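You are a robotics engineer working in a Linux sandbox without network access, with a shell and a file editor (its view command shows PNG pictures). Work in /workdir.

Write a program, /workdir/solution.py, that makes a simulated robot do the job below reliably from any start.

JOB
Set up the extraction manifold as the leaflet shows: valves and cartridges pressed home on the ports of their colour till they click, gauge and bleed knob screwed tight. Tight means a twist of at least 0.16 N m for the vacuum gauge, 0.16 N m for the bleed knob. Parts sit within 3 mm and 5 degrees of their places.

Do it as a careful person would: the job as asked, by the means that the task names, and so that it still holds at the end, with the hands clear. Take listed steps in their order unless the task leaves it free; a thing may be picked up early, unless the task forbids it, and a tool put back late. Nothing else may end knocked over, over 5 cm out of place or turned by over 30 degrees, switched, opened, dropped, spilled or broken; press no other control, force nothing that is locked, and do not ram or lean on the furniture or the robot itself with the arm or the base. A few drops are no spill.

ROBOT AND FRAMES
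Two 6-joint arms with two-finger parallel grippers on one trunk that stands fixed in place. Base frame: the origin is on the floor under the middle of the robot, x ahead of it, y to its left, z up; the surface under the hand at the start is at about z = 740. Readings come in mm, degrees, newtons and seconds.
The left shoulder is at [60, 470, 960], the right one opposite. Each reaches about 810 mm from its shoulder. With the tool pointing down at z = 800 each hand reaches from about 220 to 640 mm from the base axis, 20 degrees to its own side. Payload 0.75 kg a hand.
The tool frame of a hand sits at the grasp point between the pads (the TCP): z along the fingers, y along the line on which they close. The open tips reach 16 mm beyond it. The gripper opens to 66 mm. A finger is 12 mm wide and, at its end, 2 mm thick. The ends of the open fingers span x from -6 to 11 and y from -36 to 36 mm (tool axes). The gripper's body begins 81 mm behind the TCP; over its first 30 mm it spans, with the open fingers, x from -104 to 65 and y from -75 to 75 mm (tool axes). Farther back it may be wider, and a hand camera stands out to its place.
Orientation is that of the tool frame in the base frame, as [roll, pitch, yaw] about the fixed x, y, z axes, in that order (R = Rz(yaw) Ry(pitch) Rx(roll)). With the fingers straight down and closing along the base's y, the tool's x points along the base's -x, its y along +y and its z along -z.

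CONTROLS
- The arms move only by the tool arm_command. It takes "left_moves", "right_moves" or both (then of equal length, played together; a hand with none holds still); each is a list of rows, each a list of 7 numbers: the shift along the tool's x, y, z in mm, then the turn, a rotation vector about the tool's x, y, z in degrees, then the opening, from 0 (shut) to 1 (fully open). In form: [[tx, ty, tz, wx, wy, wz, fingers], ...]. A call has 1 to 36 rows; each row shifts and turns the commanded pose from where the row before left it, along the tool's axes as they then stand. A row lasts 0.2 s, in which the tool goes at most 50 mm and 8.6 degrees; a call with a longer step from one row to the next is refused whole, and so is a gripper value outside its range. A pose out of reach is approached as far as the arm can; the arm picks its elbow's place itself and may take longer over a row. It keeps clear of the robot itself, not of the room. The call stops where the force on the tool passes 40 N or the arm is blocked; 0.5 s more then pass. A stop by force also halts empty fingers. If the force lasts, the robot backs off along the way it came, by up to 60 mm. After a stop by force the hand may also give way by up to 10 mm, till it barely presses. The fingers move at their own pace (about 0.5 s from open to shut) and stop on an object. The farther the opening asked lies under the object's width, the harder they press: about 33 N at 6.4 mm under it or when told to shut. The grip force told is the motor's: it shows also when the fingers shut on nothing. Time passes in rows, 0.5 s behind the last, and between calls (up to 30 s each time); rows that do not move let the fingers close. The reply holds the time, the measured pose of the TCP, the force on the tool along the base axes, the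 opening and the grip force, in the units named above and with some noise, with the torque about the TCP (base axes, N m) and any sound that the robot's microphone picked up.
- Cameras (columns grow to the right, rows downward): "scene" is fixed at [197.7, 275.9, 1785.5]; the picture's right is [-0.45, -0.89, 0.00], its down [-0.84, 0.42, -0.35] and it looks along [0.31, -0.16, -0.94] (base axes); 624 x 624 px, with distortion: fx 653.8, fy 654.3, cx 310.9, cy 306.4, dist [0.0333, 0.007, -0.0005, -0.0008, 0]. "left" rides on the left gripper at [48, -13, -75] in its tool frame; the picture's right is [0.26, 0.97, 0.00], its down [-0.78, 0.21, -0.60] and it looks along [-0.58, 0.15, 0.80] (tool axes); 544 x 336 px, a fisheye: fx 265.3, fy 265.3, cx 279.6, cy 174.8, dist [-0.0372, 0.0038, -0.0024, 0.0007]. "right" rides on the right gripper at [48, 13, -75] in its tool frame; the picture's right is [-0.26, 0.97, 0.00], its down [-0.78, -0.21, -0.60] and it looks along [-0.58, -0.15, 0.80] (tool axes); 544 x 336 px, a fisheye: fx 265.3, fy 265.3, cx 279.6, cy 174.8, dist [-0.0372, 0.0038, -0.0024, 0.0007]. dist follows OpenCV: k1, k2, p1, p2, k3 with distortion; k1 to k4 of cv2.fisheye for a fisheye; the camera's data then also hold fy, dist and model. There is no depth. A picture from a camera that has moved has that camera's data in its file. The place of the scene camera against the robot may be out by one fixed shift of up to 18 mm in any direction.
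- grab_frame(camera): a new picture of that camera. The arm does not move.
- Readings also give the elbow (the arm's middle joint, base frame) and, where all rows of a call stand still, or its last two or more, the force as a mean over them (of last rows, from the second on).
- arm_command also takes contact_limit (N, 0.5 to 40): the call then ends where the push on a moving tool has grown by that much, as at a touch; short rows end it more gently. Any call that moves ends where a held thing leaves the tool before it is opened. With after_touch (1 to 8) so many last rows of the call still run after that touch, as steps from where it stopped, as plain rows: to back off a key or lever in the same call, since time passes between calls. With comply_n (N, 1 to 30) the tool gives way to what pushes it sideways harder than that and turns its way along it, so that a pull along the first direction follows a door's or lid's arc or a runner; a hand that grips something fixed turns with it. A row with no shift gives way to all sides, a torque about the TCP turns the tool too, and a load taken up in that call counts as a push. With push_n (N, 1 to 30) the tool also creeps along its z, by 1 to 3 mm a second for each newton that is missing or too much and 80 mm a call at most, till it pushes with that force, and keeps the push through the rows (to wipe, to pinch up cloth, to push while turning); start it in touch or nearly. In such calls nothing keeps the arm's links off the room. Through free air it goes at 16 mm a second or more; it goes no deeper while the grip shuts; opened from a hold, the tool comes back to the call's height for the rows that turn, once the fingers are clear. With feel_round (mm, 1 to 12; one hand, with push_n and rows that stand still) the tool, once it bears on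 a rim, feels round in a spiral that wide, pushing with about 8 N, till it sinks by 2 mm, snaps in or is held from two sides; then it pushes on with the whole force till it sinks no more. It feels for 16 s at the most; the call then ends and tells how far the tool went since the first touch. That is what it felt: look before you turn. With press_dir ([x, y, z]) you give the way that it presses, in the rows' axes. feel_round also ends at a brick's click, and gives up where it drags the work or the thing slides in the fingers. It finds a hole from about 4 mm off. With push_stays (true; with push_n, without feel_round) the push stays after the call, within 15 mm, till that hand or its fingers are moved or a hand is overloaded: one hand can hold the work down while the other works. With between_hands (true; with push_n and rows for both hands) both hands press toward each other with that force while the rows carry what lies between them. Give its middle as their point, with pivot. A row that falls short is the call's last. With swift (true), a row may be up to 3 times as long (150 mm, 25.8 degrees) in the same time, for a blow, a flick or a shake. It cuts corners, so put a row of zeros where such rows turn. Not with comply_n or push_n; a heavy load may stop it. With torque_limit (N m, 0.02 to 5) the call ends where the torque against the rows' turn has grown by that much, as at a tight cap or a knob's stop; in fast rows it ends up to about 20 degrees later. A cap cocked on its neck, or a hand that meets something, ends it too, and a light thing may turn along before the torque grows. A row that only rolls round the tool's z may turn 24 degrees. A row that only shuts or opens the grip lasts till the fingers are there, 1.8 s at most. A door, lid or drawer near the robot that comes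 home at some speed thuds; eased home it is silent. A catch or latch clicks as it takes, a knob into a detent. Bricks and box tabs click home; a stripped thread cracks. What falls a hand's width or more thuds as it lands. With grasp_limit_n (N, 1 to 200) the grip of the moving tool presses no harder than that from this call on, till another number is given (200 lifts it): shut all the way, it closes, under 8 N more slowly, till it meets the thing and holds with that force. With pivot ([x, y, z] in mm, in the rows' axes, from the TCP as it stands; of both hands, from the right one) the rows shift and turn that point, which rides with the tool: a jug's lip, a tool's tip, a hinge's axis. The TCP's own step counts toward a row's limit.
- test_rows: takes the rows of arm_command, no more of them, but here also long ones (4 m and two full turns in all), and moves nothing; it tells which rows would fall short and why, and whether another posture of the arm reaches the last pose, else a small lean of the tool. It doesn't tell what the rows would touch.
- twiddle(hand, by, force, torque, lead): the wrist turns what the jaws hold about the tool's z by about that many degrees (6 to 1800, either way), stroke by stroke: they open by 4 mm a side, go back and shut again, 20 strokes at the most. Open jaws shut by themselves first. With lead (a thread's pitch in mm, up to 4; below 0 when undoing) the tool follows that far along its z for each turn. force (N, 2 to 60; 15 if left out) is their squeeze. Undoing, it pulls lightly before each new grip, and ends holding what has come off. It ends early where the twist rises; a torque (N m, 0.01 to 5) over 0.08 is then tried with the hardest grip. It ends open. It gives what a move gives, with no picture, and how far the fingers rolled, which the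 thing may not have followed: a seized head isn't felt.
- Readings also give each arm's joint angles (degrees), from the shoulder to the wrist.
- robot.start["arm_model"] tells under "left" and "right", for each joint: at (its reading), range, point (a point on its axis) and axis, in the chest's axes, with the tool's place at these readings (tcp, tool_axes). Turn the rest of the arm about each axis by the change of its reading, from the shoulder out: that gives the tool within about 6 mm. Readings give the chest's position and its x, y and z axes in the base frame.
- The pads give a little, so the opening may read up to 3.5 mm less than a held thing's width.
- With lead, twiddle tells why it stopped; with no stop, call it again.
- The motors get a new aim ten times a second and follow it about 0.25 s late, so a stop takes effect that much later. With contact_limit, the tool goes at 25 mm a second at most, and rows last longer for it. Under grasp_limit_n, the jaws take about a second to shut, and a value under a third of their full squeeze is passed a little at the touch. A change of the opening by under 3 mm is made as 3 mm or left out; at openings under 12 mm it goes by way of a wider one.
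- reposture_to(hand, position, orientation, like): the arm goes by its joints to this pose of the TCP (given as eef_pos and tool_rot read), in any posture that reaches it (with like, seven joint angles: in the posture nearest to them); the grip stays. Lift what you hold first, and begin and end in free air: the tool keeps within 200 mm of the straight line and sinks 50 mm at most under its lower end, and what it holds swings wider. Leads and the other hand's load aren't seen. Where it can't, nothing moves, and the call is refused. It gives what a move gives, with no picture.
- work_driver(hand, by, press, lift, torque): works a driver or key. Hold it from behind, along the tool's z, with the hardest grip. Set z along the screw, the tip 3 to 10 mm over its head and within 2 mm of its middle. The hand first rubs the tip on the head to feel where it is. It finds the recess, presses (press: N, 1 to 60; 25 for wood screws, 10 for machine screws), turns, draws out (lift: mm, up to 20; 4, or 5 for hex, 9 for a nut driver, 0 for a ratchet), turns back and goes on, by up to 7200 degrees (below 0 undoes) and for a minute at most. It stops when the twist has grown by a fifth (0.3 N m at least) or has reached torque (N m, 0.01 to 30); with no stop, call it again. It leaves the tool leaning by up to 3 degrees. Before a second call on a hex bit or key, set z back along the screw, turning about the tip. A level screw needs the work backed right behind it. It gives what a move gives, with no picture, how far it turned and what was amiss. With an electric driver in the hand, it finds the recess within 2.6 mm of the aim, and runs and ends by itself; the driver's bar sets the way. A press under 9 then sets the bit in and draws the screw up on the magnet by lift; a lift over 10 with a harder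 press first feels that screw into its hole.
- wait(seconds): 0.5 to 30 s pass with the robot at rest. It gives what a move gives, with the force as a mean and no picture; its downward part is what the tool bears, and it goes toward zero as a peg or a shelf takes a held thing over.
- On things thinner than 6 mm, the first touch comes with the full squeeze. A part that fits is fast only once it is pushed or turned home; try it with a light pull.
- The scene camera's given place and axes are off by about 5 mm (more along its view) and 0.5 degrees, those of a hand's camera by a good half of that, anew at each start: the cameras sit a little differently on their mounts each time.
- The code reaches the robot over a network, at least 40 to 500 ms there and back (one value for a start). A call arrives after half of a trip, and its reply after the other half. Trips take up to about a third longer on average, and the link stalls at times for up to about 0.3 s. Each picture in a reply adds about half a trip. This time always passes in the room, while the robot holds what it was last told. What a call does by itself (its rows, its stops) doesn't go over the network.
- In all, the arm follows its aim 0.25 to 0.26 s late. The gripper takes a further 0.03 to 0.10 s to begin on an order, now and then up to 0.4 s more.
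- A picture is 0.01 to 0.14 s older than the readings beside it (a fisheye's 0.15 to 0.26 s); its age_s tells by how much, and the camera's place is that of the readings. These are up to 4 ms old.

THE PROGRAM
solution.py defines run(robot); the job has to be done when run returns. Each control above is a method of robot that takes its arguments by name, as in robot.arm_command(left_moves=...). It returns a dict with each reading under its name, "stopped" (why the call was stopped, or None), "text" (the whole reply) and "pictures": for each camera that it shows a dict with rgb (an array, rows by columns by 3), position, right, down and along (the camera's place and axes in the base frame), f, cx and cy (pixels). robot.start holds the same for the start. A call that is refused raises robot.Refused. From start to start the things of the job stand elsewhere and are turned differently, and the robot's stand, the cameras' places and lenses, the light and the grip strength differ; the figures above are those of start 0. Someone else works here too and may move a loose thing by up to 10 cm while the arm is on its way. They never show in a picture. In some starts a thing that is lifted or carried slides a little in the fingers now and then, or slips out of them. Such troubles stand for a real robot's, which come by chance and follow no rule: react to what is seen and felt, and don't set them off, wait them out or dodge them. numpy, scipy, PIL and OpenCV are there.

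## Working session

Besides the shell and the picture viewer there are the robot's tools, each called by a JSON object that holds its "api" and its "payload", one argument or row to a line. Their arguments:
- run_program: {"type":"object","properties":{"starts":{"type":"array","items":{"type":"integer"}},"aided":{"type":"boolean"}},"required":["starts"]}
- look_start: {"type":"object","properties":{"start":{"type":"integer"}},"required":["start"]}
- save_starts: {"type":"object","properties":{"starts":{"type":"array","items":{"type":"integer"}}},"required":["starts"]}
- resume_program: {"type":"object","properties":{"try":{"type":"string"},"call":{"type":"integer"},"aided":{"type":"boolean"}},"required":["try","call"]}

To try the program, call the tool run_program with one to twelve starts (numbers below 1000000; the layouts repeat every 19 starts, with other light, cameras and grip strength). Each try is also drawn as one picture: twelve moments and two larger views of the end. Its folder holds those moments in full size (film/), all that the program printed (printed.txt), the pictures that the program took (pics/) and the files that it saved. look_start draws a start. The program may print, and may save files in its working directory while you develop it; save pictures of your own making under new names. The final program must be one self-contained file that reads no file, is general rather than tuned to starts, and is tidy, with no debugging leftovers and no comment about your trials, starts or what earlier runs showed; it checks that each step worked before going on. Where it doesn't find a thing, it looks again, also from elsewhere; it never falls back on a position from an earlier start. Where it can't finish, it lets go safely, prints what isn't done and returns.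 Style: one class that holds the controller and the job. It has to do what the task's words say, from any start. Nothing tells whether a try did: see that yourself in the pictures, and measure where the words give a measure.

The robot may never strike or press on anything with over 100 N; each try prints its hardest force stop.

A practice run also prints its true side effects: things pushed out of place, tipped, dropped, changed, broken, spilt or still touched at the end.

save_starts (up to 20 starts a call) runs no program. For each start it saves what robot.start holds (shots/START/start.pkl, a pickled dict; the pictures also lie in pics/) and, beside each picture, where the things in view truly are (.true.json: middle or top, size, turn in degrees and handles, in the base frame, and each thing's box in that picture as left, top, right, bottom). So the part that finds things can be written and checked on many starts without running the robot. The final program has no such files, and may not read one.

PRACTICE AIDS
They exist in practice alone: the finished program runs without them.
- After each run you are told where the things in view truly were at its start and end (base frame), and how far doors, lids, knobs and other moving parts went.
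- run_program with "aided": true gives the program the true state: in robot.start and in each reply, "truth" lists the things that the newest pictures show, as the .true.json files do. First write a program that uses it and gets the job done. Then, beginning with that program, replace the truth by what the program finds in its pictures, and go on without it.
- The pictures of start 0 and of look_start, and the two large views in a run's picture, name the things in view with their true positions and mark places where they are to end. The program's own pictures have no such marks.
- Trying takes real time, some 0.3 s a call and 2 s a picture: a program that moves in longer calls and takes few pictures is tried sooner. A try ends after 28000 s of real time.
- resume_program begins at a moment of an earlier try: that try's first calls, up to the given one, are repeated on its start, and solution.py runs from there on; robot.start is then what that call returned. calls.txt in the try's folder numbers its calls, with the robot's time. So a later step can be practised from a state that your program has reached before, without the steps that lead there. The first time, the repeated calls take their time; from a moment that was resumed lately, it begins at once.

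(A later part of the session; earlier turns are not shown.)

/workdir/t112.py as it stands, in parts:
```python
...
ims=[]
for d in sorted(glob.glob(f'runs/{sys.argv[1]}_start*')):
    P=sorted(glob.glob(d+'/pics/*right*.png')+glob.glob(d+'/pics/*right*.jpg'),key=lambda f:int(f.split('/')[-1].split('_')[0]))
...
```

View /workdir/runs/051_start317/film.png

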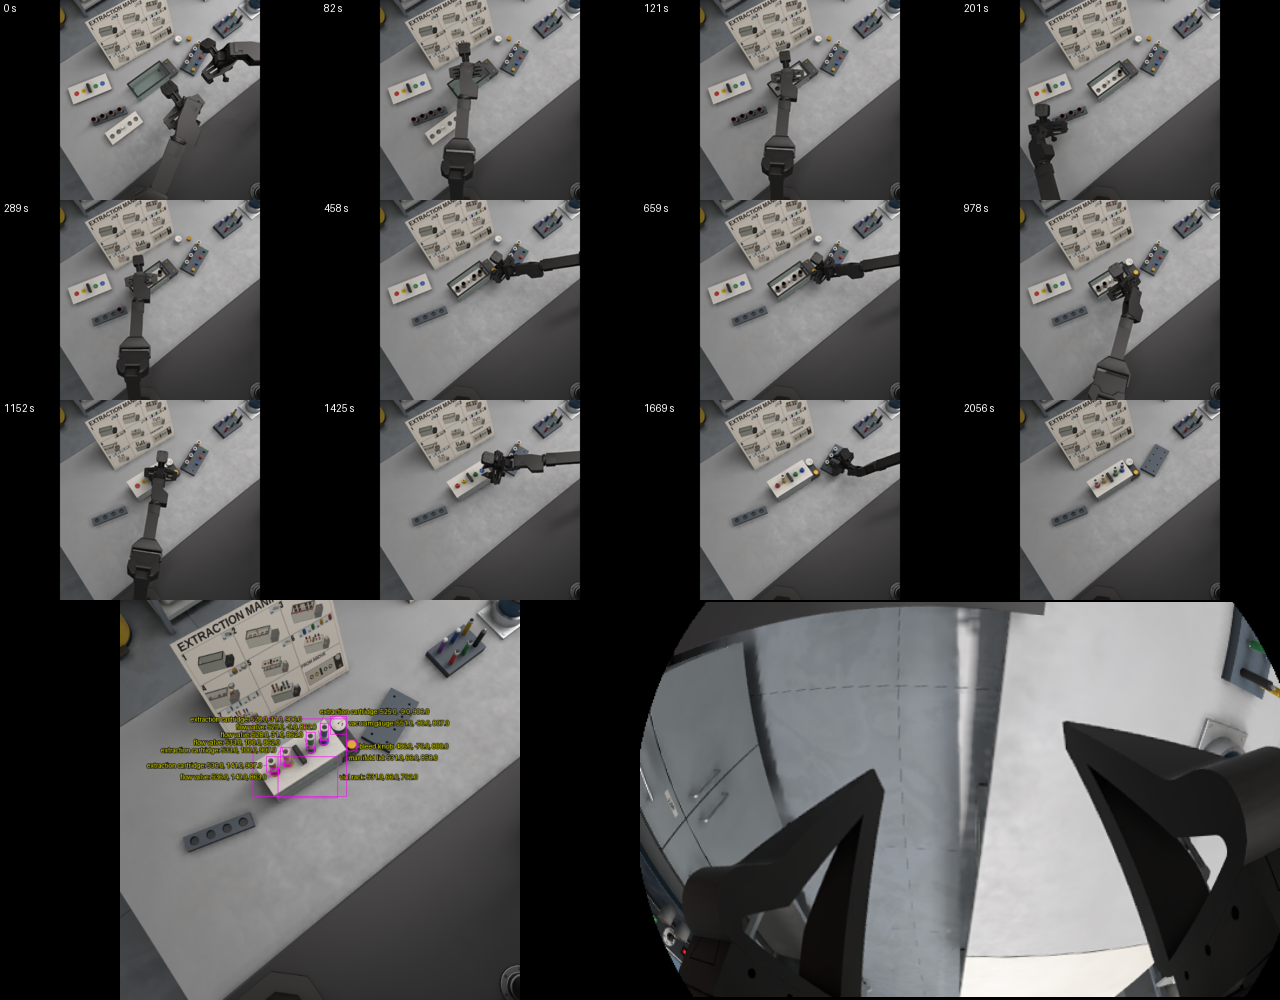

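```bash
cd /workdir && cat p_job.py
```

```text
    # ------------------------------------------------------------ finding things

    def survey(self):
        for hand in HANDS:
            self.park(hand)
            for opening in (FULL_GAP, 30):
                self.set_fingers(hand, opening)
                self.sight_fingers(hand)
        view = self.snap("scene")
        self.first_scene = view["image"]
        for name, hand in OWNERS.items():
            if not self.find([view], name, work_area(hand)) or name not in SLABS:
                self.seek(name)

    def leads(self, hand, name):
        """Spots at which a thing may be, the likeliest first, each with a stance from which to look."""
        last = [self.pose(name)[:3, 3]] if name in self.nodes else []
        yield from itertools.product(last, STANCES)
        self.park(hand)
        view = self.snap("scene")
        if any(self.find([view], name, spots, 0.3) for spots in (last, work_area(hand)) if spots):
            yield from itertools.product([self.pose(name)[:3, 3]], STANCES)
        yield from ((spot, stance) for stance in STANCES for spot in work_area(hand))

    def peer(self, hand, spot, stance, height):
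        """A picture of a spot, from so far to the side and so far back."""
        side, back = stance
        heading = self.bearing(hand, frame(spot))[0] + side
        place = carry(upright((*spot[:2], max(spot[2], TABLE)), heading), (-back, 0, height))
        self.travel(hand, tool_pose(place, heading, back / 6 - 5), opening=FULL_GAP)
        return self.snap(hand)

    def seek(self, name):
        """Looks for a thing until a hand's camera has seen it from near by; from all sides, if it may have toppled."""
        hand = OWNERS.get(name) or ("left" if self.pose(name)[1, 3] > 0 else "right")
        self.park(OTHER[hand])
        loose = name in self.known - set(SLABS)
        least = 0.3 if loose else 0.5
        for spot, stance in self.leads(hand, name):
            view = self.peer(hand, spot, stance, 190 + height_of(self.shapes[name]))
            found = self.find([view], name, [spot], least)
            if found and loose:
                spot = self.pose(name)[:3, 3]
                found = self.find([self.peer(hand, spot, stance, 150) for stance in STANCES[::-1]], name, [spot], least)
            if found:
                self.known.add(name)
                return
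        raise Trouble(f"the {name} was not found")

    def look(self, hand, *names):
        """Measures things in a new picture of a hand's camera, the held one first. Gives those that were seen."""
        view, held, seen = self.snap(hand), self.held(hand), []
        if held:
            self.loosen(held, self.slip(held, 0.1, 0.15))
            if self.measure(view, held, leeway=self.slip(held, 2.0, 4.0)):
                seen.append(held)
        return seen + [name for name in names
                       if self.measure(view, name, 0.5 if is_toppled(self.pose(name)) else 0.6, leeway=2 * PLAY)]

    def expect(self, hand, *names):
        """Looks, and objects unless one of the things is where it should be."""
        if not set(names) & set(self.look(hand, *names)):
            self.lost.add(names[0])
            raise Trouble(f"the {names[0]} is not where it was")

    # ------------------------------------------------------------ planning a hold

    def places_without(self, name):
        return {other: self.pose(other) for other in self.things() if other != name}

    def room(self, goal, gaps, places):
        """The least distance from the hand, at each of its gaps, to the table and to the things at these places."""
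        points = hand_points(gaps)
        distances = [carry(goal, points)[:, 2].min() - TABLE]
        for name, pose in places.items():
            if np.linalg.norm((pose - goal)[:3, 3]) < 330:
                to_thing, model = inverse(pose) @ goal, self.shapes[name]
                distances += [distance_to(model, carry(to_thing, points)),
                              distance_to(HOUSING, carry(inverse(to_thing), tips_of(model)))]
        return min(distances)

    def rate_hold(self, hand, goal, lift, gaps, places):
        """How good a pose is for a hold: by the room round the hand, and by how easily the arm takes it up."""
        stretch = max(self.stretch(hand, goal), self.stretch(hand, shifted(goal, UP * lift)))
        bend = min(self.bend(hand, backed_off(goal, height)) for height in (0, 60, 120))
        askew, leeway = abs(self.bearing(hand, goal)[1]), np.degrees(self.slopes(hand, goal)[0]) - LOWEST
        if stretch > REACH or bend < 11 or askew > 135 or leeway < -1 or goal[2, 2] > -0.4:
            return -100.0
        room = self.room(goal, gaps, places)
        strain = np.maximum([askew, stretch - EASY_REACH, 22 - bend, 5 - leeway], 0) @ [0.02, 0.08, 0.25, 1.5]
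        return min(room, 7) - 2 * max(1 - room, 0) - strain

    def ways_to_hold(self, hand, name, hold, target, depth):
        """Rated headings from which to take a thing with a hold, and with which to bring it that deep to a target."""
        source, places, lean = self.pose(name), self.places_without(name), hold["lean"]
        gaps = hold["width"], hold["width"] + hold["spare"]
        swing = (-WRING, 0, WRING) if self.is_plugged(name) else (0,)

        @functools.cache
        def taking(heading):
            failed = any(abs(wrap(heading - barred)) < 12 for barred in self.barred.get(name, ()))
            return min(self.rate_hold(hand, source @ holding(hold, heading - yaw_of(source) + more, lean),
                                      0 if more else 20, gaps, places) for more in swing) - 12 * failed

        @functools.cache
        def leaving(heading):
            goal = frame(target[:3, 3]) @ holding(hold, heading, lean)
            return self.rate_hold(hand, goal, depth + hold["hover"], gaps, places)

        if name == "lid":
            pairs = [(yaw_of(source) + side, yaw_of(target) + side) for side in (90, -90)]
        elif name == "rack":
            pairs = [(heading + wrap(yaw_of(source) - yaw_of(target), 180), heading) for heading in range(-70, 71, 5)]
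        else:
            ahead, around = range(-85, 86, 5), range(-180, 180, 5)
            pairs = [(max(around if is_toppled(source) else ahead, key=taking), max(ahead, key=leaving))]
        return [{**hold, "from": first - yaw_of(source), "to": second, "ease": taking(first),
                 "score": taking(first) + leaving(second) - 0.08 * lean - 0.3 * (hold["at"] - kind_of(name)["at"])}
                for first, second in pairs]

    def plan(self, hand, name, mouth, depth):
        """The hold with most room and least lean for taking a thing into a socket; a shallow one if it is cramped."""
        kind, options = kind_of(name), []
        for higher in range(0, kind["higher"] + 1, 5):
            hold = {**kind, "at": kind["at"] + higher, "spare": kind["spare"] - 0.3 * higher,
                    "near": 2.4 * higher * (name == "lid")}
            for lean in range(kind["lean"], 62, 4):
                options += self.ways_to_hold(hand, name, {**hold, "lean": lean}, shifted(mouth, -depth * UP), depth)
            best = max(options, key=lambda option: option["score"])
            if best["ease"] > 2:
                break
        if best["score"] < -25:
            self.lost.add(self.marks(name)[0])
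            raise Trouble(f"the {name} is out of reach")
        return best

    def arc(self, hand, name):
        """The lean and the two headings between which the hand has room to turn a thing on its stud."""
        kind, places = kind_of(name), self.places_without(name)
        point = carry(self.pose("tank"), (*STUDS[name][:2], BLOCK_TOP + kind["at"]))
        options = []
        for lean in range(20, 45, 4):
            for first in range(0, 90, 5):
                last = first
                while last < first + 95 and self.has_room(hand, point, last, lean, kind["width"] + 7, places):
                    last += 5
                options.append((last - first - 0.3 * lean, lean, first, last - 5))
        return max(options)[1:]

    def has_room(self, hand, point, heading, lean, gap, places):
        goal = pinch_pose(point, heading, lean)
        easy = self.stretch(hand, goal) < EASY_REACH + 15 and self.bend(hand, goal) > 15
        return easy and self.room(goal, (gap,), places) > 2.5

    # ------------------------------------------------------------ picking up and putting down

    def is_plugged(self, name):
        return self.marks(name)[0] == "lid" and name != "lid"

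    def marks(self, name):
        """What to measure in order to know where a thing is."""
        parent = self.nodes[name]["parent"]
        if parent in ("stand", "tray"):
            return [parent]
        if parent == "lid" or parent and "valve" in parent:
            return ["lid", name]
        return [name] if parent is None or name == "lid" else ["tank", name]

    def pick(self, hand, name, hold):
        """Takes a thing and notes where it would be put back: on a parent, at a pose, with marks to measure."""
        marks, plugged = self.marks(name), self.is_plugged(name)

        def goal():
            return self.pose(name) @ holding(hold, hold["from"], hold["lean"])

        above = carry(self.pose(name), tips_of(self.shapes[name]))[:, 2].max() - carry(goal(), PINCH)[2] + 14
        self.travel(hand, backed_off(goal(), above + 70), opening=FULL_GAP)
        self.expect(hand, *marks)
        self.glide(hand, self.drawn_in(hand, backed_off(goal(), above + 25)), pace=15)
        self.expect(hand, *marks)
        self.glide(hand, self.drawn_in(hand, backed_off(goal(), above), REACH + 8), pace=15,
                   opening=hold["width"] + hold["spare"])
        self.expect(hand, *marks)
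        self.glide(hand, goal(), pace=8)
        self.look(hand, *marks)
        if np.linalg.norm(self.settle(hand, goal(), within=1.0, tries=3)) > 7:
            self.barred.setdefault(name, []).append(hold["from"] + yaw_of(self.pose(name)))
            raise Trouble(f"the hand does not get to the {name}")
        self.trim(hand, goal(), within=0.6, tries=4)
        self.set_fingers(hand, 0, grasp_limit_n=200)
        if abs(self.gap(hand) - hold["width"] + 1.2) > 3:
            self.lost.add(marks[0])
            raise Trouble(f"the {name} is not in the fingers")
        mouth = shifted(self.pose(name), UP * hold["entry"])
        self.holds[hand] = {**hold, "home": (self.nodes[name]["parent"], self.nodes[name]["local"], marks)}
        self.hand_to(name, hand, doubt([0.5, 0.5, 0.3], [0.5, 0.5, 1.5]))
        self.look(hand)
        if plugged:
            self.wring_out(hand, mouth)
        self.rise(hand, 20)
        self.look(hand)

    def wring_out(self, hand, mouth):
        """Draws a part out of a port by turning it to and fro; a plain pull would lift the lid."""
        start, angle = self.pose(hand), 0
        for attempt in range(4):
            poses = []
            for turn_to in (WRING, -WRING, WRING, -WRING, 0):
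                poses += [twisted(start, np.r_[0, 0, 7 + attempt, 0, 0, np.radians(between)], mouth[:3, 3])
                          for between in np.linspace(angle, turn_to, 2 + abs(turn_to - angle) // 7)[1:]]
                angle = turn_to
            self.follow(hand, poses)
            self.loosen("lid", PLAY)
            if self.pose(self.held(hand))[2, 3] > mouth[2, 3] + 2 and self.measure(self.snap(hand), "lid", 0.72):
                return
        raise Trouble(f"the {self.held(hand)} does not come out of its port")

    def fetch(self, hand, name, base, mouth, depth):
        """Takes a thing in hand, so held that it can go that deep into a socket of a base thing."""
        if self.held(hand) != name:
            self.park(OTHER[hand])
            for _ in range(4 if kind_of(name)["stands"] else 1):
                if is_toppled(self.pose(name)):
                    self.stand_up(hand, name)
            hold = self.plan(hand, name, self.pose(base) @ frame(mouth), depth)
            if base == "tank":
                self.rehearse(hand, hold, mouth)
            self.pick(hand, name, hold)

    def bare_spots(self, hand, name):
        """A near and a far place on a hand's side of the table, away from the other things; the roomier one first."""
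        def room(spot):
            return min(distance_to(self.shapes[other], carry(inverse(pose), [spot])) for other, pose in places.items())

        places = self.places_without(name)
        halves = [[np.array([x, SIDE[hand] * y, TABLE]) for x in xs for y in range(100, 340, 40)]
                  for xs in ((360, 400, 440), (540, 580, 620))]
        return sorted((max(half, key=room) for half in halves), key=room, reverse=True)

    def plan_rescue(self, hand, name):
        """A hold for a toppled thing and a pose for it on a bare spot: the first of the safest moves that stand it up.

        A thing that can't stand is laid with its top toward the arm."""
        kind, source = kind_of(name), self.pose(name)
        spots, places = self.bare_spots(hand, name), self.places_without(name)
        back = unit(self.arms[hand]["chain"]["shoulder"] - spots[0])
        rests = [tilted(self.shapes[name], tilt) for tilt in RESTS.get(name, (90,))] + [np.eye(4)] * kind["stands"]
        targets = [upright(spot, yaw) @ rest for spot in spots for rest in rests for yaw in range(0, 360, 30)]
        holds = [{**kind, "lean": lean, "at": kind["at"] - 4 * (abs(lean) > 90)} for lean in range(-180, 180, 6)]
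        holds += [{**kind, **RIMS[name], "lean": 90, "roll": roll} for roll in (90, -90) if name in RIMS]

        def risk(pose, hold, side):
            goal = pose @ holding(hold, side, hold["lean"])
            rating = self.rate_hold(hand, goal, 20, (hold["width"], hold["width"] + hold["spare"]), places)
            if rating < CRAMPED:
                return np.inf
            rating = min(rating, self.room(backed_off(goal, 50), (FULL_GAP,), places))
            return 6 + (7 - rating) ** 2 + 2 * trespass(goal)

        def safest(pose, hold, sides):
            return min((risk(pose, hold, side), side) for side in sides)

        taking = np.array([safest(source, hold, range(0, 360, 10)) for hold in holds])
        leaving = np.array([[safest(target, hold, (90, -90)) for target in targets] for hold in holds])
        to_come = np.array([1000 - 100 * back @ target[:3, 2] if is_toppled(target) else 0 for target in targets])
        for _ in range(2):
            onward = (leaving[..., 0] + to_come).min(1, keepdims=True)
            to_come = np.minimum(to_come, (leaving[..., 0] + onward).min(0))
        total = taking[:, :1] + leaving[..., 0] + to_come
        if total.min() == np.inf:
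            self.lost.add(name)
            raise Trouble(f"the {name} lies out of reach")
        hold, target = np.unravel_index(total.argmin(), total.shape)
        holds[hold].update(ease=taking[hold, 0], score=leaving[hold, target, 0], rest=to_come[target])  # DEV
        side = taking[hold, 1]
< truncated lines 277-298 >
...get(name, off)) @ back

    def place_on(self, name, base):
        return carry(inverse(self.pose(base)), self.pose(name)[:3, 3])

    def set_in(self, hand, base, mouth, marks):
        """Brings the held thing over a socket and sinks it in lightly, as deep as it needs to be guided."""
        name, hold = self.held(hand), self.holds[hand]

        def goal(height, aside=(0, 0, 0)):
            return shifted(self.goal_for(hand, base, mouth), UP * height + aside)

        def height():
            return self.place_on(name, base)[2] - mouth[2]

        clear = max(TABLE + RIM + 12 - carry(self.pose(base), mouth)[2], 0) if "rack" in marks else 0
        self.travel(hand, backed_off(goal(hold["hover"] + clear), 60))
        self.look(hand, *marks)
        for hover in sorted({hold["hover"] + clear, hold["hover"]}, reverse=True):
            self.glide(hand, self.drawn_in(hand, goal(hover), REACH + 8), pace=12)
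            self.look(hand, *marks)
        for ahead, across in ((0, 0), (-1, 0), (1, 0), (0, 1), (0, -1), (-2, 0), (2, 0), (-3, 0), (3, 0)):
            aside = carry(spun(hold["to"]), (1.2 * ahead, 1.2 * across, 0))
            self.glide(hand, goal(5, aside), pace=4)
            self.look(hand, *marks)
            foot = self.nodes[name]["local"][:3, 3]
            self.creep(hand, foot, carry(goal(2, aside), foot) - carry(self.pose(hand), foot))
            self.trim(hand, goal(2, aside), foot, within=0.45)
            for _ in range(5):
                before = height()
                by = (carry(goal(0, aside), foot) - carry(self.pose(hand), foot)) * (0.7 if before > 0 else 0.3)
                self.creep(hand, foot, np.append(by[:2], -2.5 if before > 0.5 else -4.0))
                if height() < -hold["entry"] or before - height() < 0.4 and before < 1.5:
                    break
            for push in range(3, hold["push"] + 1, 2):
                if height() > -hold["entry"]:
                    self.press(hand, self.goal_for(hand, base, self.place_on(name, base) - 0.5 * UP), push)
            self.look(hand, *marks)
            if height() < -0.75 * hold["entry"] and np.linalg.norm((self.place_on(name, base) - mouth)[:2]) < 6:
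                return
        raise Trouble(f"the {name} does not go into its place")

    def lower(self, hand, base, seat):
        """Lets the held thing down its guide until it rests on its seat."""
        name = self.held(hand)
        for height in (40, 12, 3, -3):
            if self.place_on(name, base)[2] > seat[2] + height + 2:
                aim = np.append(self.place_on(name, base)[:2] + np.array(seat[:2]), 2 * seat[2] + 2 * height) / 2
                self.glide(hand, self.goal_for(hand, base, aim), pace=6)

    def let_go(self, hand, base):
        name, hold = self.held(hand), self.holds[hand]
        self.press(hand, self.pose(hand), 0)
        self.hand_to(name, base, doubt(0.8, 1.5))
        self.loosen("lid" if self.is_plugged(name) else base or name, PLAY)
        self.set_fingers(hand, hold["width"] + hold["spare"])
        self.withdraw(hand, slant=self.is_plugged(name))

    def withdraw(self, hand, slant=False):
        start = self.pose(hand)
        way = -55 * start[:3, 2] if slant else 45 * upward(start)
        self.glide(hand, self.drawn_in(hand, shifted(start, way)), pace=8)
        self.glide(hand, self.drawn_in(hand, backed_off(start, 100)), opening=FULL_GAP)

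    def set_down(self, hand, target):
        """Leaves the held thing at a pose on the table."""
        goal = target @ inverse(self.nodes[self.held(hand)]["local"])
        self.travel(hand, backed_off(goal, 50))
        self.glide(hand, shifted(goal, 8 * UP), shifted(goal, -2 * UP), pace=6)
        self.let_go(hand, None)

    def put_back(self, hand):
        """Returns the held thing to where it was taken from; if that fails, the next call finds it a bare spot."""
        name, hold = self.held(hand), self.holds[hand]
        base, local, marks = hold["home"]
        if base is None:
            return self.set_down(hand, local)
        self.add("home", base, upright(local[:3, 3], yaw_of(local)), doubt(0.1, 0.1))
        hold["to"] = hold["from"] + yaw_of(self.pose("home"))
        hold["home"] = None, upright(self.bare_spots(hand, name)[0], yaw_of(self.pose("home"))), []
        self.set_in(hand, "home", UP * GUIDES.get(base, TIP), [mark for mark in marks if mark != name])
        self.lower(hand, "home", np.zeros(3))
        self.let_go(hand, base)

    def spot(self, hand, name, marks, fall=0.0):
        """Measures a thing that was put down, from other sides too if need be. It may have stuck in its fall."""
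        heading = heading_of(self.pose(hand))
        for side in (0, 25, -25):
            if side:
                top = carry(self.pose(name), UP * height_of(self.shapes[name]))
                self.travel(hand, backed_off(pinch_pose(top, heading + side, 28), 100))
            view = self.snap(hand)
            for mark in marks:
                self.measure(view, mark, leeway=2 * PLAY)
            if self.measure(view, name, 0.55, leeway=doubt([2.0, 2.0, max(2.0, fall / 2)], 2.0)):
                return True
        return False

    def check(self, hand, name, base, seat, marks):
        """Objects unless a thing that was let go over its seat is seen to stand upright on it."""
        local = self.nodes[name]["local"]
        self.add(name, base, upright(seat, 180 * np.rint(yaw_of(local) / 180)), doubt([1.2, 1.2, 0.3], [0.5, 0.5, 0.8]))
        if not self.spot(hand, name, marks, local[2, 3] - seat[2]):
            self.unsure.append(f"the {name} could not be seen in its place")
        local = self.nodes[name]["local"]
        miss = local[:3, 3] - seat
        if np.linalg.norm(miss[:2]) > 5 or miss[2] > 3 or np.linalg.norm(local[:2, 2]) > np.radians(6):
            raise Trouble(f"the {name} does not sit right")

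    # ------------------------------------------------------------ the leaflet's steps

    def put(self, name, base, seat, depth):
        """Stands a thing on a seat that lies so deep in its guide."""
        hand, mouth, marks = "left", seat + depth * UP, ["tank", base][:1 + (base != "tank")]
        self.fetch(hand, name, base, mouth, depth)
        self.set_in(hand, base, mouth, marks)
        self.lower(hand, base, seat)
        self.let_go(hand, base)
        self.check(hand, name, base, seat, marks)

    def screw(self, name):
        """Sets the knob or gauge on its stud and turns it, stroke by stroke, till the pads slip on it."""
        hand, kind, mouth = "right", kind_of(name), np.append(STUDS[name][:2], THREAD_TOP)
        if self.nodes[name]["parent"] != "tank":
            self.fetch(hand, name, "tank", mouth, kind["entry"])
            self.set_in(hand, "tank", mouth, ["tank"])
            self.press(hand, self.pose(hand), 0)
            self.hand_to(name, "tank", doubt([0.5, 0.5, 1.5], 1.0))
        lean, last, first = self.arc(hand, name)
        gap, origin = kind["width"] + 7, self.pose(name)[:3, 3]

        def at(heading):
            """Aims a little toward where the stud was at first, so that the strokes don't walk the tank away."""
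            place = self.pose(name)[:3, 3]
            return pinch_pose(place + ((origin - place) * [0.5, 0.5, 0]).clip(-2, 2) + UP * kind["at"], heading, lean)

        def sweep(a, b):
            return [at(heading) for heading in np.linspace(a, b, 2 + int(abs(b - a) / 7.4))[1:]]

        def stroke(squeeze, span):
            """Goes back open and turns forward. Gives the twist that the arm feels at the end."""
            back = sweep(heading_of(self.pose(hand)), last + span)
            steps = [gap, *back, None, 0, *sweep(last + span, last)]
            stopped = self.follow(hand, steps, relax=False, grasp_limit_n=squeeze)
            return [] if stopped else [self.now[hand + "_wrist_torque"][2]]

        def height():
            self.loosen("tank", doubt([0.4, 0.4, 0], [0, 0, 0.25]))
            self.loosen(name, doubt([0.1, 0.1, 0.8], 0.2))
            if not any(name in self.look(hand, "tank", name) for _ in range(2)):
                self.clear(hand)
                if not self.spot(hand, name, ["tank"]):
                    self.lose(name)
                raise Trouble(f"the {name} is not seen on its stud")
            return self.place_on(name, "tank")[2] - THREAD_FOOT

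        self.set_fingers(hand, gap)
        if np.linalg.norm(carry(self.pose(hand), PINCH) - carry(at(last), PINCH)) > 30:
            self.travel(hand, backed_off(at(last), 70))
            self.expect(hand, "tank")
            self.glide(hand, at(last), pace=8)
        self.follow(hand, sweep(heading_of(self.pose(hand)), first))
        left, running = height(), []
        for _ in range(int(950 / (first - last))):
            before = left
            running += sum((stroke(12, first - last) for _ in range(4)), [])
            left = height()
            print(name, round(left, 1), np.round(running[-4:], 2).tolist(), self.true(name))  # DEV
            if before < 1.2:
                break
        if left > 2.5:
            raise Trouble(f"the {name} does not run down its thread")
        twists = []
        for count in range(1, 25):
            twists += stroke(SQUEEZE[name], min(first - last, 40))
            if len(twists) > 2 and np.median(twists[-3:]) - np.median(running[:10]) > TIGHT:
                break
            if count % 4 == 0:
                height()
        else:
            self.unsure.append(f"the {name} could not be felt to be tight")
        print(name, "firm", np.round(twists - np.median(running[:10]), 2).tolist(), self.true(name))  # DEV
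        self.set_fingers(hand, gap)
        self.loosen("tank", PLAY)
        self.withdraw(hand)
        self.look(hand, "tank")

    def relay(self, name):
        """The right hand stands a part loosely in the blue socket, where the left one can reach it."""
        base, mouth = socket_of("blue", name)
        self.fetch("right", name, base, mouth, TIP)
        self.holds["right"]["entry"] *= 2 if base == "lid" else 1  # a loose valve would tip out of the port's mouth
        self.set_in("right", base, mouth, ["lid"])
        self.let_go("right", base)
        self.spot("right", name, ["lid"])

    def plug(self, name):
        """Presses a valve or cartridge into the socket of its colour, harder and harder till it clicks."""
        colour = name.split()[0]
        hand = "left" if PORTS[colour] < 0 else "right"
        if hand == "left" and self.held(hand) != name and not self.is_plugged(name):
            self.relay(name)
        base, mouth = socket_of(colour, name)
        self.fetch(hand, name, base, mouth, TIP)
        clicks = self.clicks
        self.set_in(hand, base, mouth, ["lid"])
        for _ in range(2):
            foot, aside = self.place_on(name, base), np.zeros(3)
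            for push in range(11, 38, 3):
                if self.clicks > clicks:
                    break
                goal = self.goal_for(hand, base, (*foot[:2], self.place_on(name, base)[2] - 1))
                self.press(hand, goal, push, aside)
                aside = (aside + 0.6 * (carry(goal, PINCH) - carry(self.pose(hand), PINCH)) * [1, 1, 0]).clip(-2, 2)
                print("push", push, self.now[hand + "_contact_force"], self.place_on(name, base) - mouth, aside)  # DEV
            self.press(hand, self.pose(hand), 0)
            self.look(hand, "lid")
            if self.clicks > clicks:
                self.trim(hand, self.goal_for(hand, base, mouth - TIP * UP), within=0.8, tries=3)
                self.let_go(hand, base)
                self.add(name, base, frame(mouth - TIP * UP), doubt(0.2, 0.3))
                return
            self.glide(hand, self.goal_for(hand, base, (*mouth[:2], self.place_on(name, base)[2] + 2)), pace=4)
        self.let_go(hand, base)
        self.spot(hand, name, ["lid"])
        raise Trouble(f"the {name} did not click")

    def steps(self):
        """What the leaflet asks for, in its order: a description and how to do it."""
        steps = [("rack into the tank", self.put, "rack", "tank", FLOOR * UP, RIM - FLOOR)]
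        for number, x in enumerate(sorted(PORTS.values(), reverse=True)):
            steps.append((f"vial {number + 1} into the rack", self.put_vial, f"vial {number + 1}", x))
        steps += [(f"{name} screwed tight", self.screw, name) for name in ("knob", "gauge")]
        steps.append(("lid onto the tank", self.put, "lid", "tank", (RIM - LID_LIP) * UP, LID_LIP))
        return steps + [(f"{colour} {part} pressed home", self.plug, f"{colour} {part}")
                        for part in ("valve", "cartridge") for colour in ("yellow", "red", "green", "blue")]

    def put_vial(self, name, x):
        along = np.sign((inverse(self.pose("tank")) @ self.pose("rack"))[0, 0])
        self.put(name, "rack", np.array([x * along, 0, HOLE_FLOOR]), RACK_TOP - 1.5 - HOLE_FLOOR)

    def clear(self, hand):
        """Takes a hand up from whatever it is at."""
        if self.pose(hand)[2, 3] < TABLE + 240:
            if not self.held(hand):
                self.set_fingers(hand, min(self.gap(hand) + 8, FULL_GAP))
            self.glide(hand, self.drawn_in(hand, shifted(self.pose(hand), 60 * UP)), pace=8)

    def recover(self, afresh):
        """Takes the hands clear, looks for what is missing, and for a fresh start puts back what they hold."""
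        for hand in HANDS:
            self.clear(hand)
        for name in sorted(self.lost):
            self.seek(name)
            self.lost.remove(name)
        for hand in HANDS:
            if self.held(hand) and (afresh or "to" not in self.holds[hand]):
                self.put_back(hand)

    def attempt(self, action, *arguments):
        """Does a step, with several tries. Tells whether it worked."""
        for count in range(TRIES):
            try:
                if count:
                    self.recover(afresh=count % 2 == 0)
                action(*arguments)
                return True
            except (Trouble, self.robot.Refused, np.linalg.LinAlgError) as trouble:
                print(f"Trouble: {trouble}.")
        return False

    def leave(self):
        """Puts back what is still held and takes the hands away."""
        self.lost.clear()
        for hand in HANDS:
            self.clear(hand)
            if self.held(hand):
                self.put_back(hand)
            self.park(hand)
        for _ in range(3):  # a part that leans after its click takes a while to right itself
            self.robot.wait(seconds=30)

    def work(self):
        steps = [("finding the parts", self.survey), *self.steps()]
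        while steps and self.attempt(*steps[0][1:]):
            print(f"Done: {steps.pop(0)[0]}.")
        self.attempt(self.leave)
        for remark in self.unsure:
            print(f"Not confirmed: {remark}.")
        print("Not done: " + "; ".join(step[0] for step in steps) + "." if steps else "The manifold is set up.")
```

```bash
cd /workdir && awk '$2>=380 && $2<=760' runs/051_start317/calls.txt | awk '{printf "%s:%s:%s ", $1,$2,substr($4,1,1)} END {print ""}'; ls runs/051_start317/pics | grep -v json | sed -n 95,150p | tr '\n' ' '; cat runs/051_start317/pics/$(ls runs/051_start317/pics | grep json | grep right | sed -n 10p); echo; grep -v -E "arm_command$|grab_frame$" runs/051_start316/calls.txt | head; cat runs/051_start316/printed.txt | head -5
```

```text
201:388.7:a 202:389.6:a 203:389.6:g 204:392.2:a 205:392.2:g 206:394.5:a 207:394.6:g 208:399.9:a 209:400.0:g 210:402.6:a 211:402.8:g 212:405.5:a 213:405.6:g 214:408.1:a 215:408.1:g 216:409.4:a 217:409.5:g 218:411.9:a 219:412.0:g 220:417.2:a 221:417.4:g 222:420.9:a 223:420.9:g 224:423.3:a 225:423.4:g 226:424.9:a 227:426.0:a 228:427.2:a 229:428.5:a 230:429.7:a 231:431.3:a 232:432.9:a 233:433.0:g 234:434.9:a 235:441.1:a 236:444.8:a 237:444.9:g 238:450.7:a 239:458.5:a 240:466.4:a 241:474.0:a 242:474.1:g 243:482.3:a 244:489.9:a 245:497.7:a 246:505.4:a 247:505.5:g 248:513.4:a 249:521.8:a 250:529.6:a 251:537.9:a 252:538.0:g 253:546.0:a 254:554.5:a 255:562.4:a 256:570.4:a 257:570.5:g 258:578.8:a 259:586.9:a 260:594.9:a 261:602.9:a 262:603.0:g 263:611.2:a 264:619.2:a 265:627.2:a 266:635.1:a 267:635.1:g 268:643.5:a 269:651.3:a 270:659.3:a 271:667.5:a 272:667.6:g 273:676.1:a 274:684.4:a 275:693.7:a 276:702.9:a 277:703.0:g 278:703.4:g 279:704.6:a 280:708.2:a 281:708.3:g 282:709.7:a 283:713.3:a 284:720.4:a 285:722.4:a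 286:722.5:g 287:726.7:a 288:730.8:a 289:730.9:g 290:736.5:a 291:744.3:a 292:752.4:a 
320_right.png 323_right.png 328_right.png 331_right.png 337_right.png 344_right.png 347_right.png 349_right.png 351_right.png 353_right.png 355_right.png 357_right.png 359_right.png 364_right.png 366_right.png 368_right.png 370_right.png 372_right.png 375_right.png 380_right.png 385_right.png 391_right.png 396_right.png 402_right.png 410_right.png 416_left.png 418_left.png 420_left.png 422_left.png 424_left.png 426_left.png 428_left.png 431_left.png 434_left.png 437_left.png 439_left.png 441_left.png 452_left.png 458_left.png 463_right.png 465_right.png 467_right.png 469_right.png 472_right.png 474_right.png 477_right.png 479_right.png 481_right.png 486_right.png 491_right.png 496_left.png 498_left.png 500_left.png 502_left.png 505_left.png 508_left.png {"position": [567.9, -336.7, 866.2], "right": [-0.6839, 0.7288, 0.0336], "down": [0.491, 0.4257, 0.7601], "along": [0.5396, 0.5363, -0.649], "f": 265.3, "cx": 279.6, "cy": 174.8, "fy": 265.3, "dist": [-0.0372, 0.0038, -0.0024, 0.0007], "model": "fisheye", "age_s": 0.199}
909 2172.0 s wait
910 2202.9 s wait
911 2233.7 s wait
Done: finding the parts.
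Done: rack into the tank.
Done: vial 1 into the rack.
Done: vial 2 into the rack.
Done: vial 3 into the rack.
```

```bash
cd /workdir && cat p_move.py
```

```text
    # ------------------------------------------------------------ moving (by true poses, as far as they are known)

    def joints_for(self, hand, goal, near=None):
        """The joint readings at which the tool is at the goal."""
        arm = self.arms[hand]
        local = inverse(self.pose(hand + " base")) @ goal @ inverse(self.nodes[hand]["local"])
        near = arm["joints"] if near is None else near
        return backward(arm["chain"], local, near + arm["offsets"]) - arm["offsets"]

    def outreach(self, hand, goal):
        """The way from the shoulder to where the wrist would be."""
        chain = self.arms[hand]["chain"]
        return carry(goal, chain["wrist"]) - carry(self.nodes[hand + " base"]["local"], chain["shoulder"])

    def stretch(self, hand, goal):
        return np.linalg.norm(self.outreach(hand, goal))

    def slopes(self, hand, goal):
        """How steeply the upper arm and the forearm would rise."""
        out, links = self.outreach(hand, goal), np.array(self.arms[hand]["chain"]["links"])
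        far = np.linalg.norm(out)
        cosines = (far ** 2 + links ** 2 - links[::-1] ** 2) / (2 * far * links)
        return np.arcsin(out[2] / far) + [1, -1] * np.arccos(np.minimum(cosines, 1))

    def bend(self, hand, goal):
        """How many degrees the wrist would be off straight, off the side where it flips, or off a stop."""
        slope, ahead = self.slopes(hand, goal)[1], unit(self.outreach(hand, goal) * [1, 1, 0])
        x, y, z = (np.cos(slope) * ahead + np.sin(slope) * UP) @ goal[:3, :3]
        under = goal[:3, 2] @ (np.sin(slope) * ahead - np.cos(slope) * UP)
        aside = abs(goal[:3, 2] @ np.cross(UP, ahead))
        off = np.arcsin(min(np.hypot(under, aside) if under > 0 else max(aside + 0.3 * under, 0), 1))
        pitch, roll = np.arctan2(np.hypot(x, y), z), abs(np.arctan2(y, -x))
        return min(np.degrees(off), *(WRIST_STOPS + 6 - np.degrees([pitch, roll])))

    def bearing(self, hand, goal):
        """The heading from the shoulder to the tool, and by how much the tool's own heading differs from it."""
        way = goal[:3, 3] - self.arms[hand]["chain"]["shoulder"]
        ahead = np.degrees(np.arctan2(way[1], way[0]))
        return ahead, wrap(heading_of(goal) - ahead)

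    def drawn_in(self, hand, goal, reach=REACH):
        """The goal, moved level toward the shoulder as far as needed to reach it."""
        out = self.outreach(hand, goal)
        spare = np.sqrt(max(reach ** 2 - out[2] ** 2, 0)) - np.linalg.norm(out[:2])
        return shifted(goal, min(spare, 0) * np.append(unit(out[:2]), 0))

    def slack(self, hand, joints, push=0.0):
        """How far each joint sags from its aim while the tool pushes down so hard, and how far it trails."""
        chain = self.arms[hand]["chain"]
        pose, rates = forward(chain, joints)
        points = chain["wrist"], (0, 0, -100), PINCH
        wrist, body, tip = (-(lever(pose, pose @ frame(point)) @ rates)[2] for point in points)
        load = 0.00981 * (0.7 * wrist + 0.9 * body)
        load[1] += 0.00981 * (wrist[1] - wrist[2])
        weight = kind_of(self.held(hand))["weight"] if self.held(hand) else 0.0
        return (np.radians(load * [0, 0.12, 0.05, 0, 0, 0] + 0.001 * GIVE * (weight - push) * tip),
                np.radians([0.17, 0.57 + 0.05 * abs(load[1]), 0.9 - 0.11 * abs(load[2]), 0.1, 0.2, 0.2]))

    def aim(self, hand):
        """Where the motors are told to be; a stop leaves them an offset that bears the arm's weight."""
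        arm = self.arms[hand]
        return backward(arm["chain"], arm["command"], arm["joints"]) + arm["bias"]

    def send(self, hand, steps, **options):
        """Plays a row for each step: an aim for the joints, a new opening in mm, or None to hold still."""
        arm, rows = self.arms[hand], []
        for step in steps:
            if np.isscalar(step):
                arm["opening"] = float(np.clip(step / FULL_GAP, 0, 1))
            start = arm["command"]
            goal = forward(arm["chain"], step - arm["bias"])[0] if np.ndim(step) else start
            twist = gap_between(start, goal)
            count = int(max(np.linalg.norm(twist[:3]) / 48, np.linalg.norm(twist[3:]) / np.radians(8.5))) + 1
            for share in np.arange(1, count + 1) / count:
                part = inverse(arm["command"]) @ blend(start, goal, share)
                row = np.round(np.r_[part[:3, 3], np.degrees(turn_of(part))], 4)
                rows.append([*row.tolist(), arm["opening"]])
                arm["command"] = nudged(arm["command"], np.r_[row[:3], np.radians(row[3:])])
        for first in range(0, len(rows), 36):
            self.take_in(self.robot.arm_command(**{hand + "_moves": rows[first:first + 36]}, **options))
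            stopped = self.now["stopped"] or ("out of reach" if "out of reach" in self.now["text"] else None)
            if stopped:
                arm["command"], arm["bias"] = self.read_pose(hand), -self.slack(hand, arm["joints"])[0]
            name = self.held(hand)
            if name and self.gap(hand) < self.holds[hand]["width"] - 7:
                self.lose(name)
                raise Trouble(f"the {name} slipped out of the fingers")
            if stopped:
                return stopped
        return None

    def follow(self, hand, steps, relax=True, **options):
        """Like send, but through poses, with sag and friction made up for. Learns from what the end misses by."""
        arm = self.arms[hand]
        joints, aims, resting = arm["joints"], [], True
        for step in steps:
            if not np.ndim(step):
                aims.append(step)
                resting = True
                continue
            before, joints = joints, self.joints_for(hand, step, joints)
            sag, drag = self.slack(hand, joints)
            push = drag * np.clip((joints - before) / np.radians(0.04), -1, 1)
            if resting and len(steps) > 1:
                aims.append(before - sag + push)
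            aims.append(joints - sag + push)
            resting = False
        stopped = self.send(hand, aims + [None, None, joints - sag][:3 if relax else 1], **options)
        if not stopped:
            believed = backward(arm["chain"], arm["command"], arm["joints"])
            arm["command"] = forward(arm["chain"], believed + 0.4 * np.clip(arm["joints"] - joints, -0.02, 0.02))[0]
        return stopped

    def between(self, hand, start, goal, shares):
        """Poses on the way on which the wrist goes straight."""
        wrist = frame(self.arms[hand]["chain"]["wrist"])
        return [blend(start @ wrist, goal @ wrist, share) @ inverse(wrist) for share in shares]

    def glide(self, hand, *goals, pace=30.0, opening=None, **options):
        """Takes the wrist along straight lines to the goals, easing in and out."""
        poses = []
        for start, goal in zip([self.pose(hand), *goals], goals):
            count = int(1.4 * distance(start, goal) / pace) + 1
            times = np.arange(1, count + 1) / count
            poses += self.between(hand, start, goal, 0.75 * (1 - np.cos(np.pi * times)) / 2 + 0.25 * times)
        return self.follow(hand, poses if opening is None else [opening, *poses], **options)

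    def settle(self, hand, goal, point=PINCH, within=0.5, tries=6):
        """Corrects the tool until a point on it is where the goal has it. Gives what it still misses by."""
        for attempt in range(tries + 1):
            miss = carry(goal, point) - carry(self.pose(hand), point)
            if attempt == tries or np.linalg.norm(miss * [1, 1, 0.4]) < within or self.glide(hand, goal, pace=8):
                break
        return miss

    def swung(self, hand, aim, point, by):
        """The aim with a point on the tool swung sideways round the wrist, whose joints have little friction."""
        chain = self.arms[hand]["chain"]
        pose = forward(chain, aim)[0]
        wrist = carry(pose, chain["wrist"])
        out = carry(pose, point) - wrist
        swing = np.cross(out, by - UP * (by @ out) / out[2]) / (out @ out)
        return backward(chain, twisted(pose, np.r_[0, 0, 0, swing], wrist), aim)

    def creep(self, hand, point, by):
        """Moves a point on the tool a few mm by shoulder and wrist alone; the elbow's friction would spoil it."""
        arm, aim = self.arms[hand], self.aim(hand)
        if by[2]:
            pose, rates = forward(arm["chain"], arm["joints"])
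            way = (lever(pose, pose @ frame(point)) @ rates)[:3, 1]
            sag, drag = self.slack(hand, arm["joints"])
            aim[1] = arm["joints"][1] + by[2] / way[2] - sag[1] + drag[1] * np.sign(by[2] / way[2])
            by = by - way * by[2] / way[2]
        aim = self.swung(hand, aim, point, by)
        roll = np.radians([0, 0, 0, 0, 0, 2])  # small steps are only followed while some joint is on the move
        return self.send(hand, [aim + roll, aim - roll, aim])

    def trim(self, hand, goal, point=PINCH, within=0.5, tries=6):
        """Nudges the tool sideways until a point on it is over where the goal has it."""
        for attempt in range(tries + 1):
            miss = (carry(goal, point) - carry(self.pose(hand), point)) * [1, 1, 0]
            if attempt == tries or np.linalg.norm(miss) < within:
                return np.linalg.norm(miss)
            self.creep(hand, point, 0.8 * miss)

    def press(self, hand, goal, push, aside=np.zeros(3)):
        """Leans down on what keeps the tool from the goal, with all joints loaded so that the push is straight."""
        joints = self.joints_for(hand, goal)
        sag, drag = self.slack(hand, joints, push)
        aim = joints - sag + drag * np.clip((self.slack(hand, joints)[0] - sag) / np.radians(0.1), -1, 1)
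        return self.send(hand, [*np.linspace(self.aim(hand), self.swung(hand, aim, PINCH, aside), 5)[1:], None])

    def rise(self, hand, height):
        """Lifts the tool. A heavy load is first slid in to where the shoulder is strong enough for it.

        A stretched arm moves its shoulder and then its elbow: together, their friction reads as a blow."""
        for _ in range(3):
            if self.is_laden(hand) and self.stretch(hand, self.pose(hand)) > STRONG_REACH + 8:
                self.glide(hand, self.drawn_in(hand, shifted(self.pose(hand), 2 * UP), STRONG_REACH), pace=5)
        start, arm = self.pose(hand), self.arms[hand]
        if self.stretch(hand, start) < EASY_REACH + 12:
            return self.glide(hand, shifted(start, UP * height), pace=8)
        joints, aims = arm["joints"], []
        for shoulder, elbow in ((-6.0 - height / 11, -0.2), (0.2, 11.0)):
            change = np.radians([0, shoulder, elbow, 0, -shoulder - elbow, 0])
            for share in np.linspace(0, 1, 10):
                sag, drag = self.slack(hand, joints + share * change)
                aims.append(joints + share * change - sag + 0.7 * drag * np.sign(change))
            joints = joints + change
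        return self.send(hand, aims + [None, joints - sag])

    def set_fingers(self, hand, opening, **options):
        self.send(hand, [opening], **options)

    def lowest(self, hand, ways):
        """The height of the lowest point of the hand, and of what it holds, on its way through these poses."""
        load = [carry(self.nodes[name]["local"], tips_of(self.shapes[name])) for name in self.children(hand)]
        points = np.vstack([hand_points((self.gap(hand),)), *load])
        poses = [pose for leg in zip(ways, ways[1:]) for pose in self.between(hand, *leg, np.linspace(0, 1, 9))]
        return min(carry(pose, points)[:, 2].min() for pose in poses)

    def route(self, hand, goal):
        """The poses through which the hand, and what it holds, goes over everything on the table."""
        start, held = self.pose(hand), self.held(hand)
        tops = [self.pose(name)[2, 3] + height_of(self.shapes[name]) for name in self.things() if name != held]
        top = max([TABLE + RIM, *tops])
        level = top + 30 + (start[2, 3] - self.pose(held)[2, 3] if held else 20)
        ways = [shifted(pose, UP * max(level - pose[2, 3], 0)) for pose in (start, goal)]
        headings = [sum(self.bearing(hand, way)) for way in ways]
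        bend = min(self.bend(hand, blend(*ways, share)) for share in np.linspace(0.1, 0.9, 9))
        if np.ptp(headings) > 160 or bend < 10:
            ways.insert(1, tool_pose(blend(*ways, 0.5)[:3, 3], np.mean(headings), 0))
        elif np.linalg.norm((goal - start)[:2, 3]) < 50 and start[:3, 2] @ goal[:3, 2] > 0.85:
            return [self.drawn_in(hand, goal)]
        dip = max(top + 20 - self.lowest(hand, ways), 0)
        ways = [shifted(way, dip * UP) for way in ways]
        ways = [way for way in ways if min(distance(way, start), distance(way, goal)) > 5]
        reach = STRONG_REACH if self.is_laden(hand) else EASY_REACH
        return [*(self.drawn_in(hand, way, reach) for way in ways), self.drawn_in(hand, goal)]

    def travel(self, hand, goal, **options):
        """Goes to a pose in free air; more slowly with a heavy load, or after a stop."""
        for pace in (12, 8, 6) if self.is_laden(hand) else (30, 12, 6):
            if not self.glide(hand, *self.route(hand, goal), pace=pace, **options):
                return
        raise Trouble(f"the {hand} arm was stopped on its way")

    def park(self, hand):
        shoulder = self.arms[hand]["chain"]["shoulder"]
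        heading = SIDE[hand] * 70
        goal = upright(shoulder, heading) @ tool_pose((200, 0, 70), 0, 0)
        if np.linalg.norm((goal - self.pose(hand))[:3, 3]) > 40:
            self.travel(hand, tool_pose(shoulder + [230, 0, 70], 0, 0))
            self.glide(hand, goal, pace=45)
```

```bash
cd /workdir && cat > t113.py <<'E'
# sheet of pictures of one run: python3 t113.py run cam n n n ...
import sys,glob,cv2,numpy as np
d=glob.glob(f'runs/{sys.argv[1]}')[0]; ims=[]
for f in sorted(glob.glob(d+f'/pics/*_{sys.argv[2]}.png'),key=lambda f:int(f.split('/')[-1].split('_')[0])):
    n=int(f.split('/')[-1].split('_')[0])
    if int(sys.argv[3])<=n<=int(sys.argv[4]):
        im=cv2.imread(f); im=np.ascontiguousarray((255*(im/255.)**.75).astype(np.uint8)[:,70:490]); cv2.putText(im,str(n),(4,18),0,.6,(0,255,255),2); ims.append(im)
ims+=[0*ims[0]]*(-len(ims)%4)
cv2.imwrite('v/a.png',np.vstack([np.hstack(ims[i:i+4]) for i in range(0,len(ims),4)]))
E
ls runs/051_start317/pics | grep -v json | sort -n | awk -F_ '$1>=215 && $1<=345' | tr '\n' ' '; python3 t113.py 051_start317 right 233 300
```

```text
220_left.png 229_left.png 235_right.png 237_right.png 239_right.png 241_right.png 243_right.png 245_right.png 247_right.png 250_right.png 252_right.png 254_right.png 256_right.png 258_right.png 267_right.png 271_right.png 277_right.png 283_right.png 289_right.png 295_right.png 301_right.png 307_right.png 313_right.png 319_right.png 320_right.png 323_right.png 328_right.png 331_right.png 337_right.png 344_right.png 
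```

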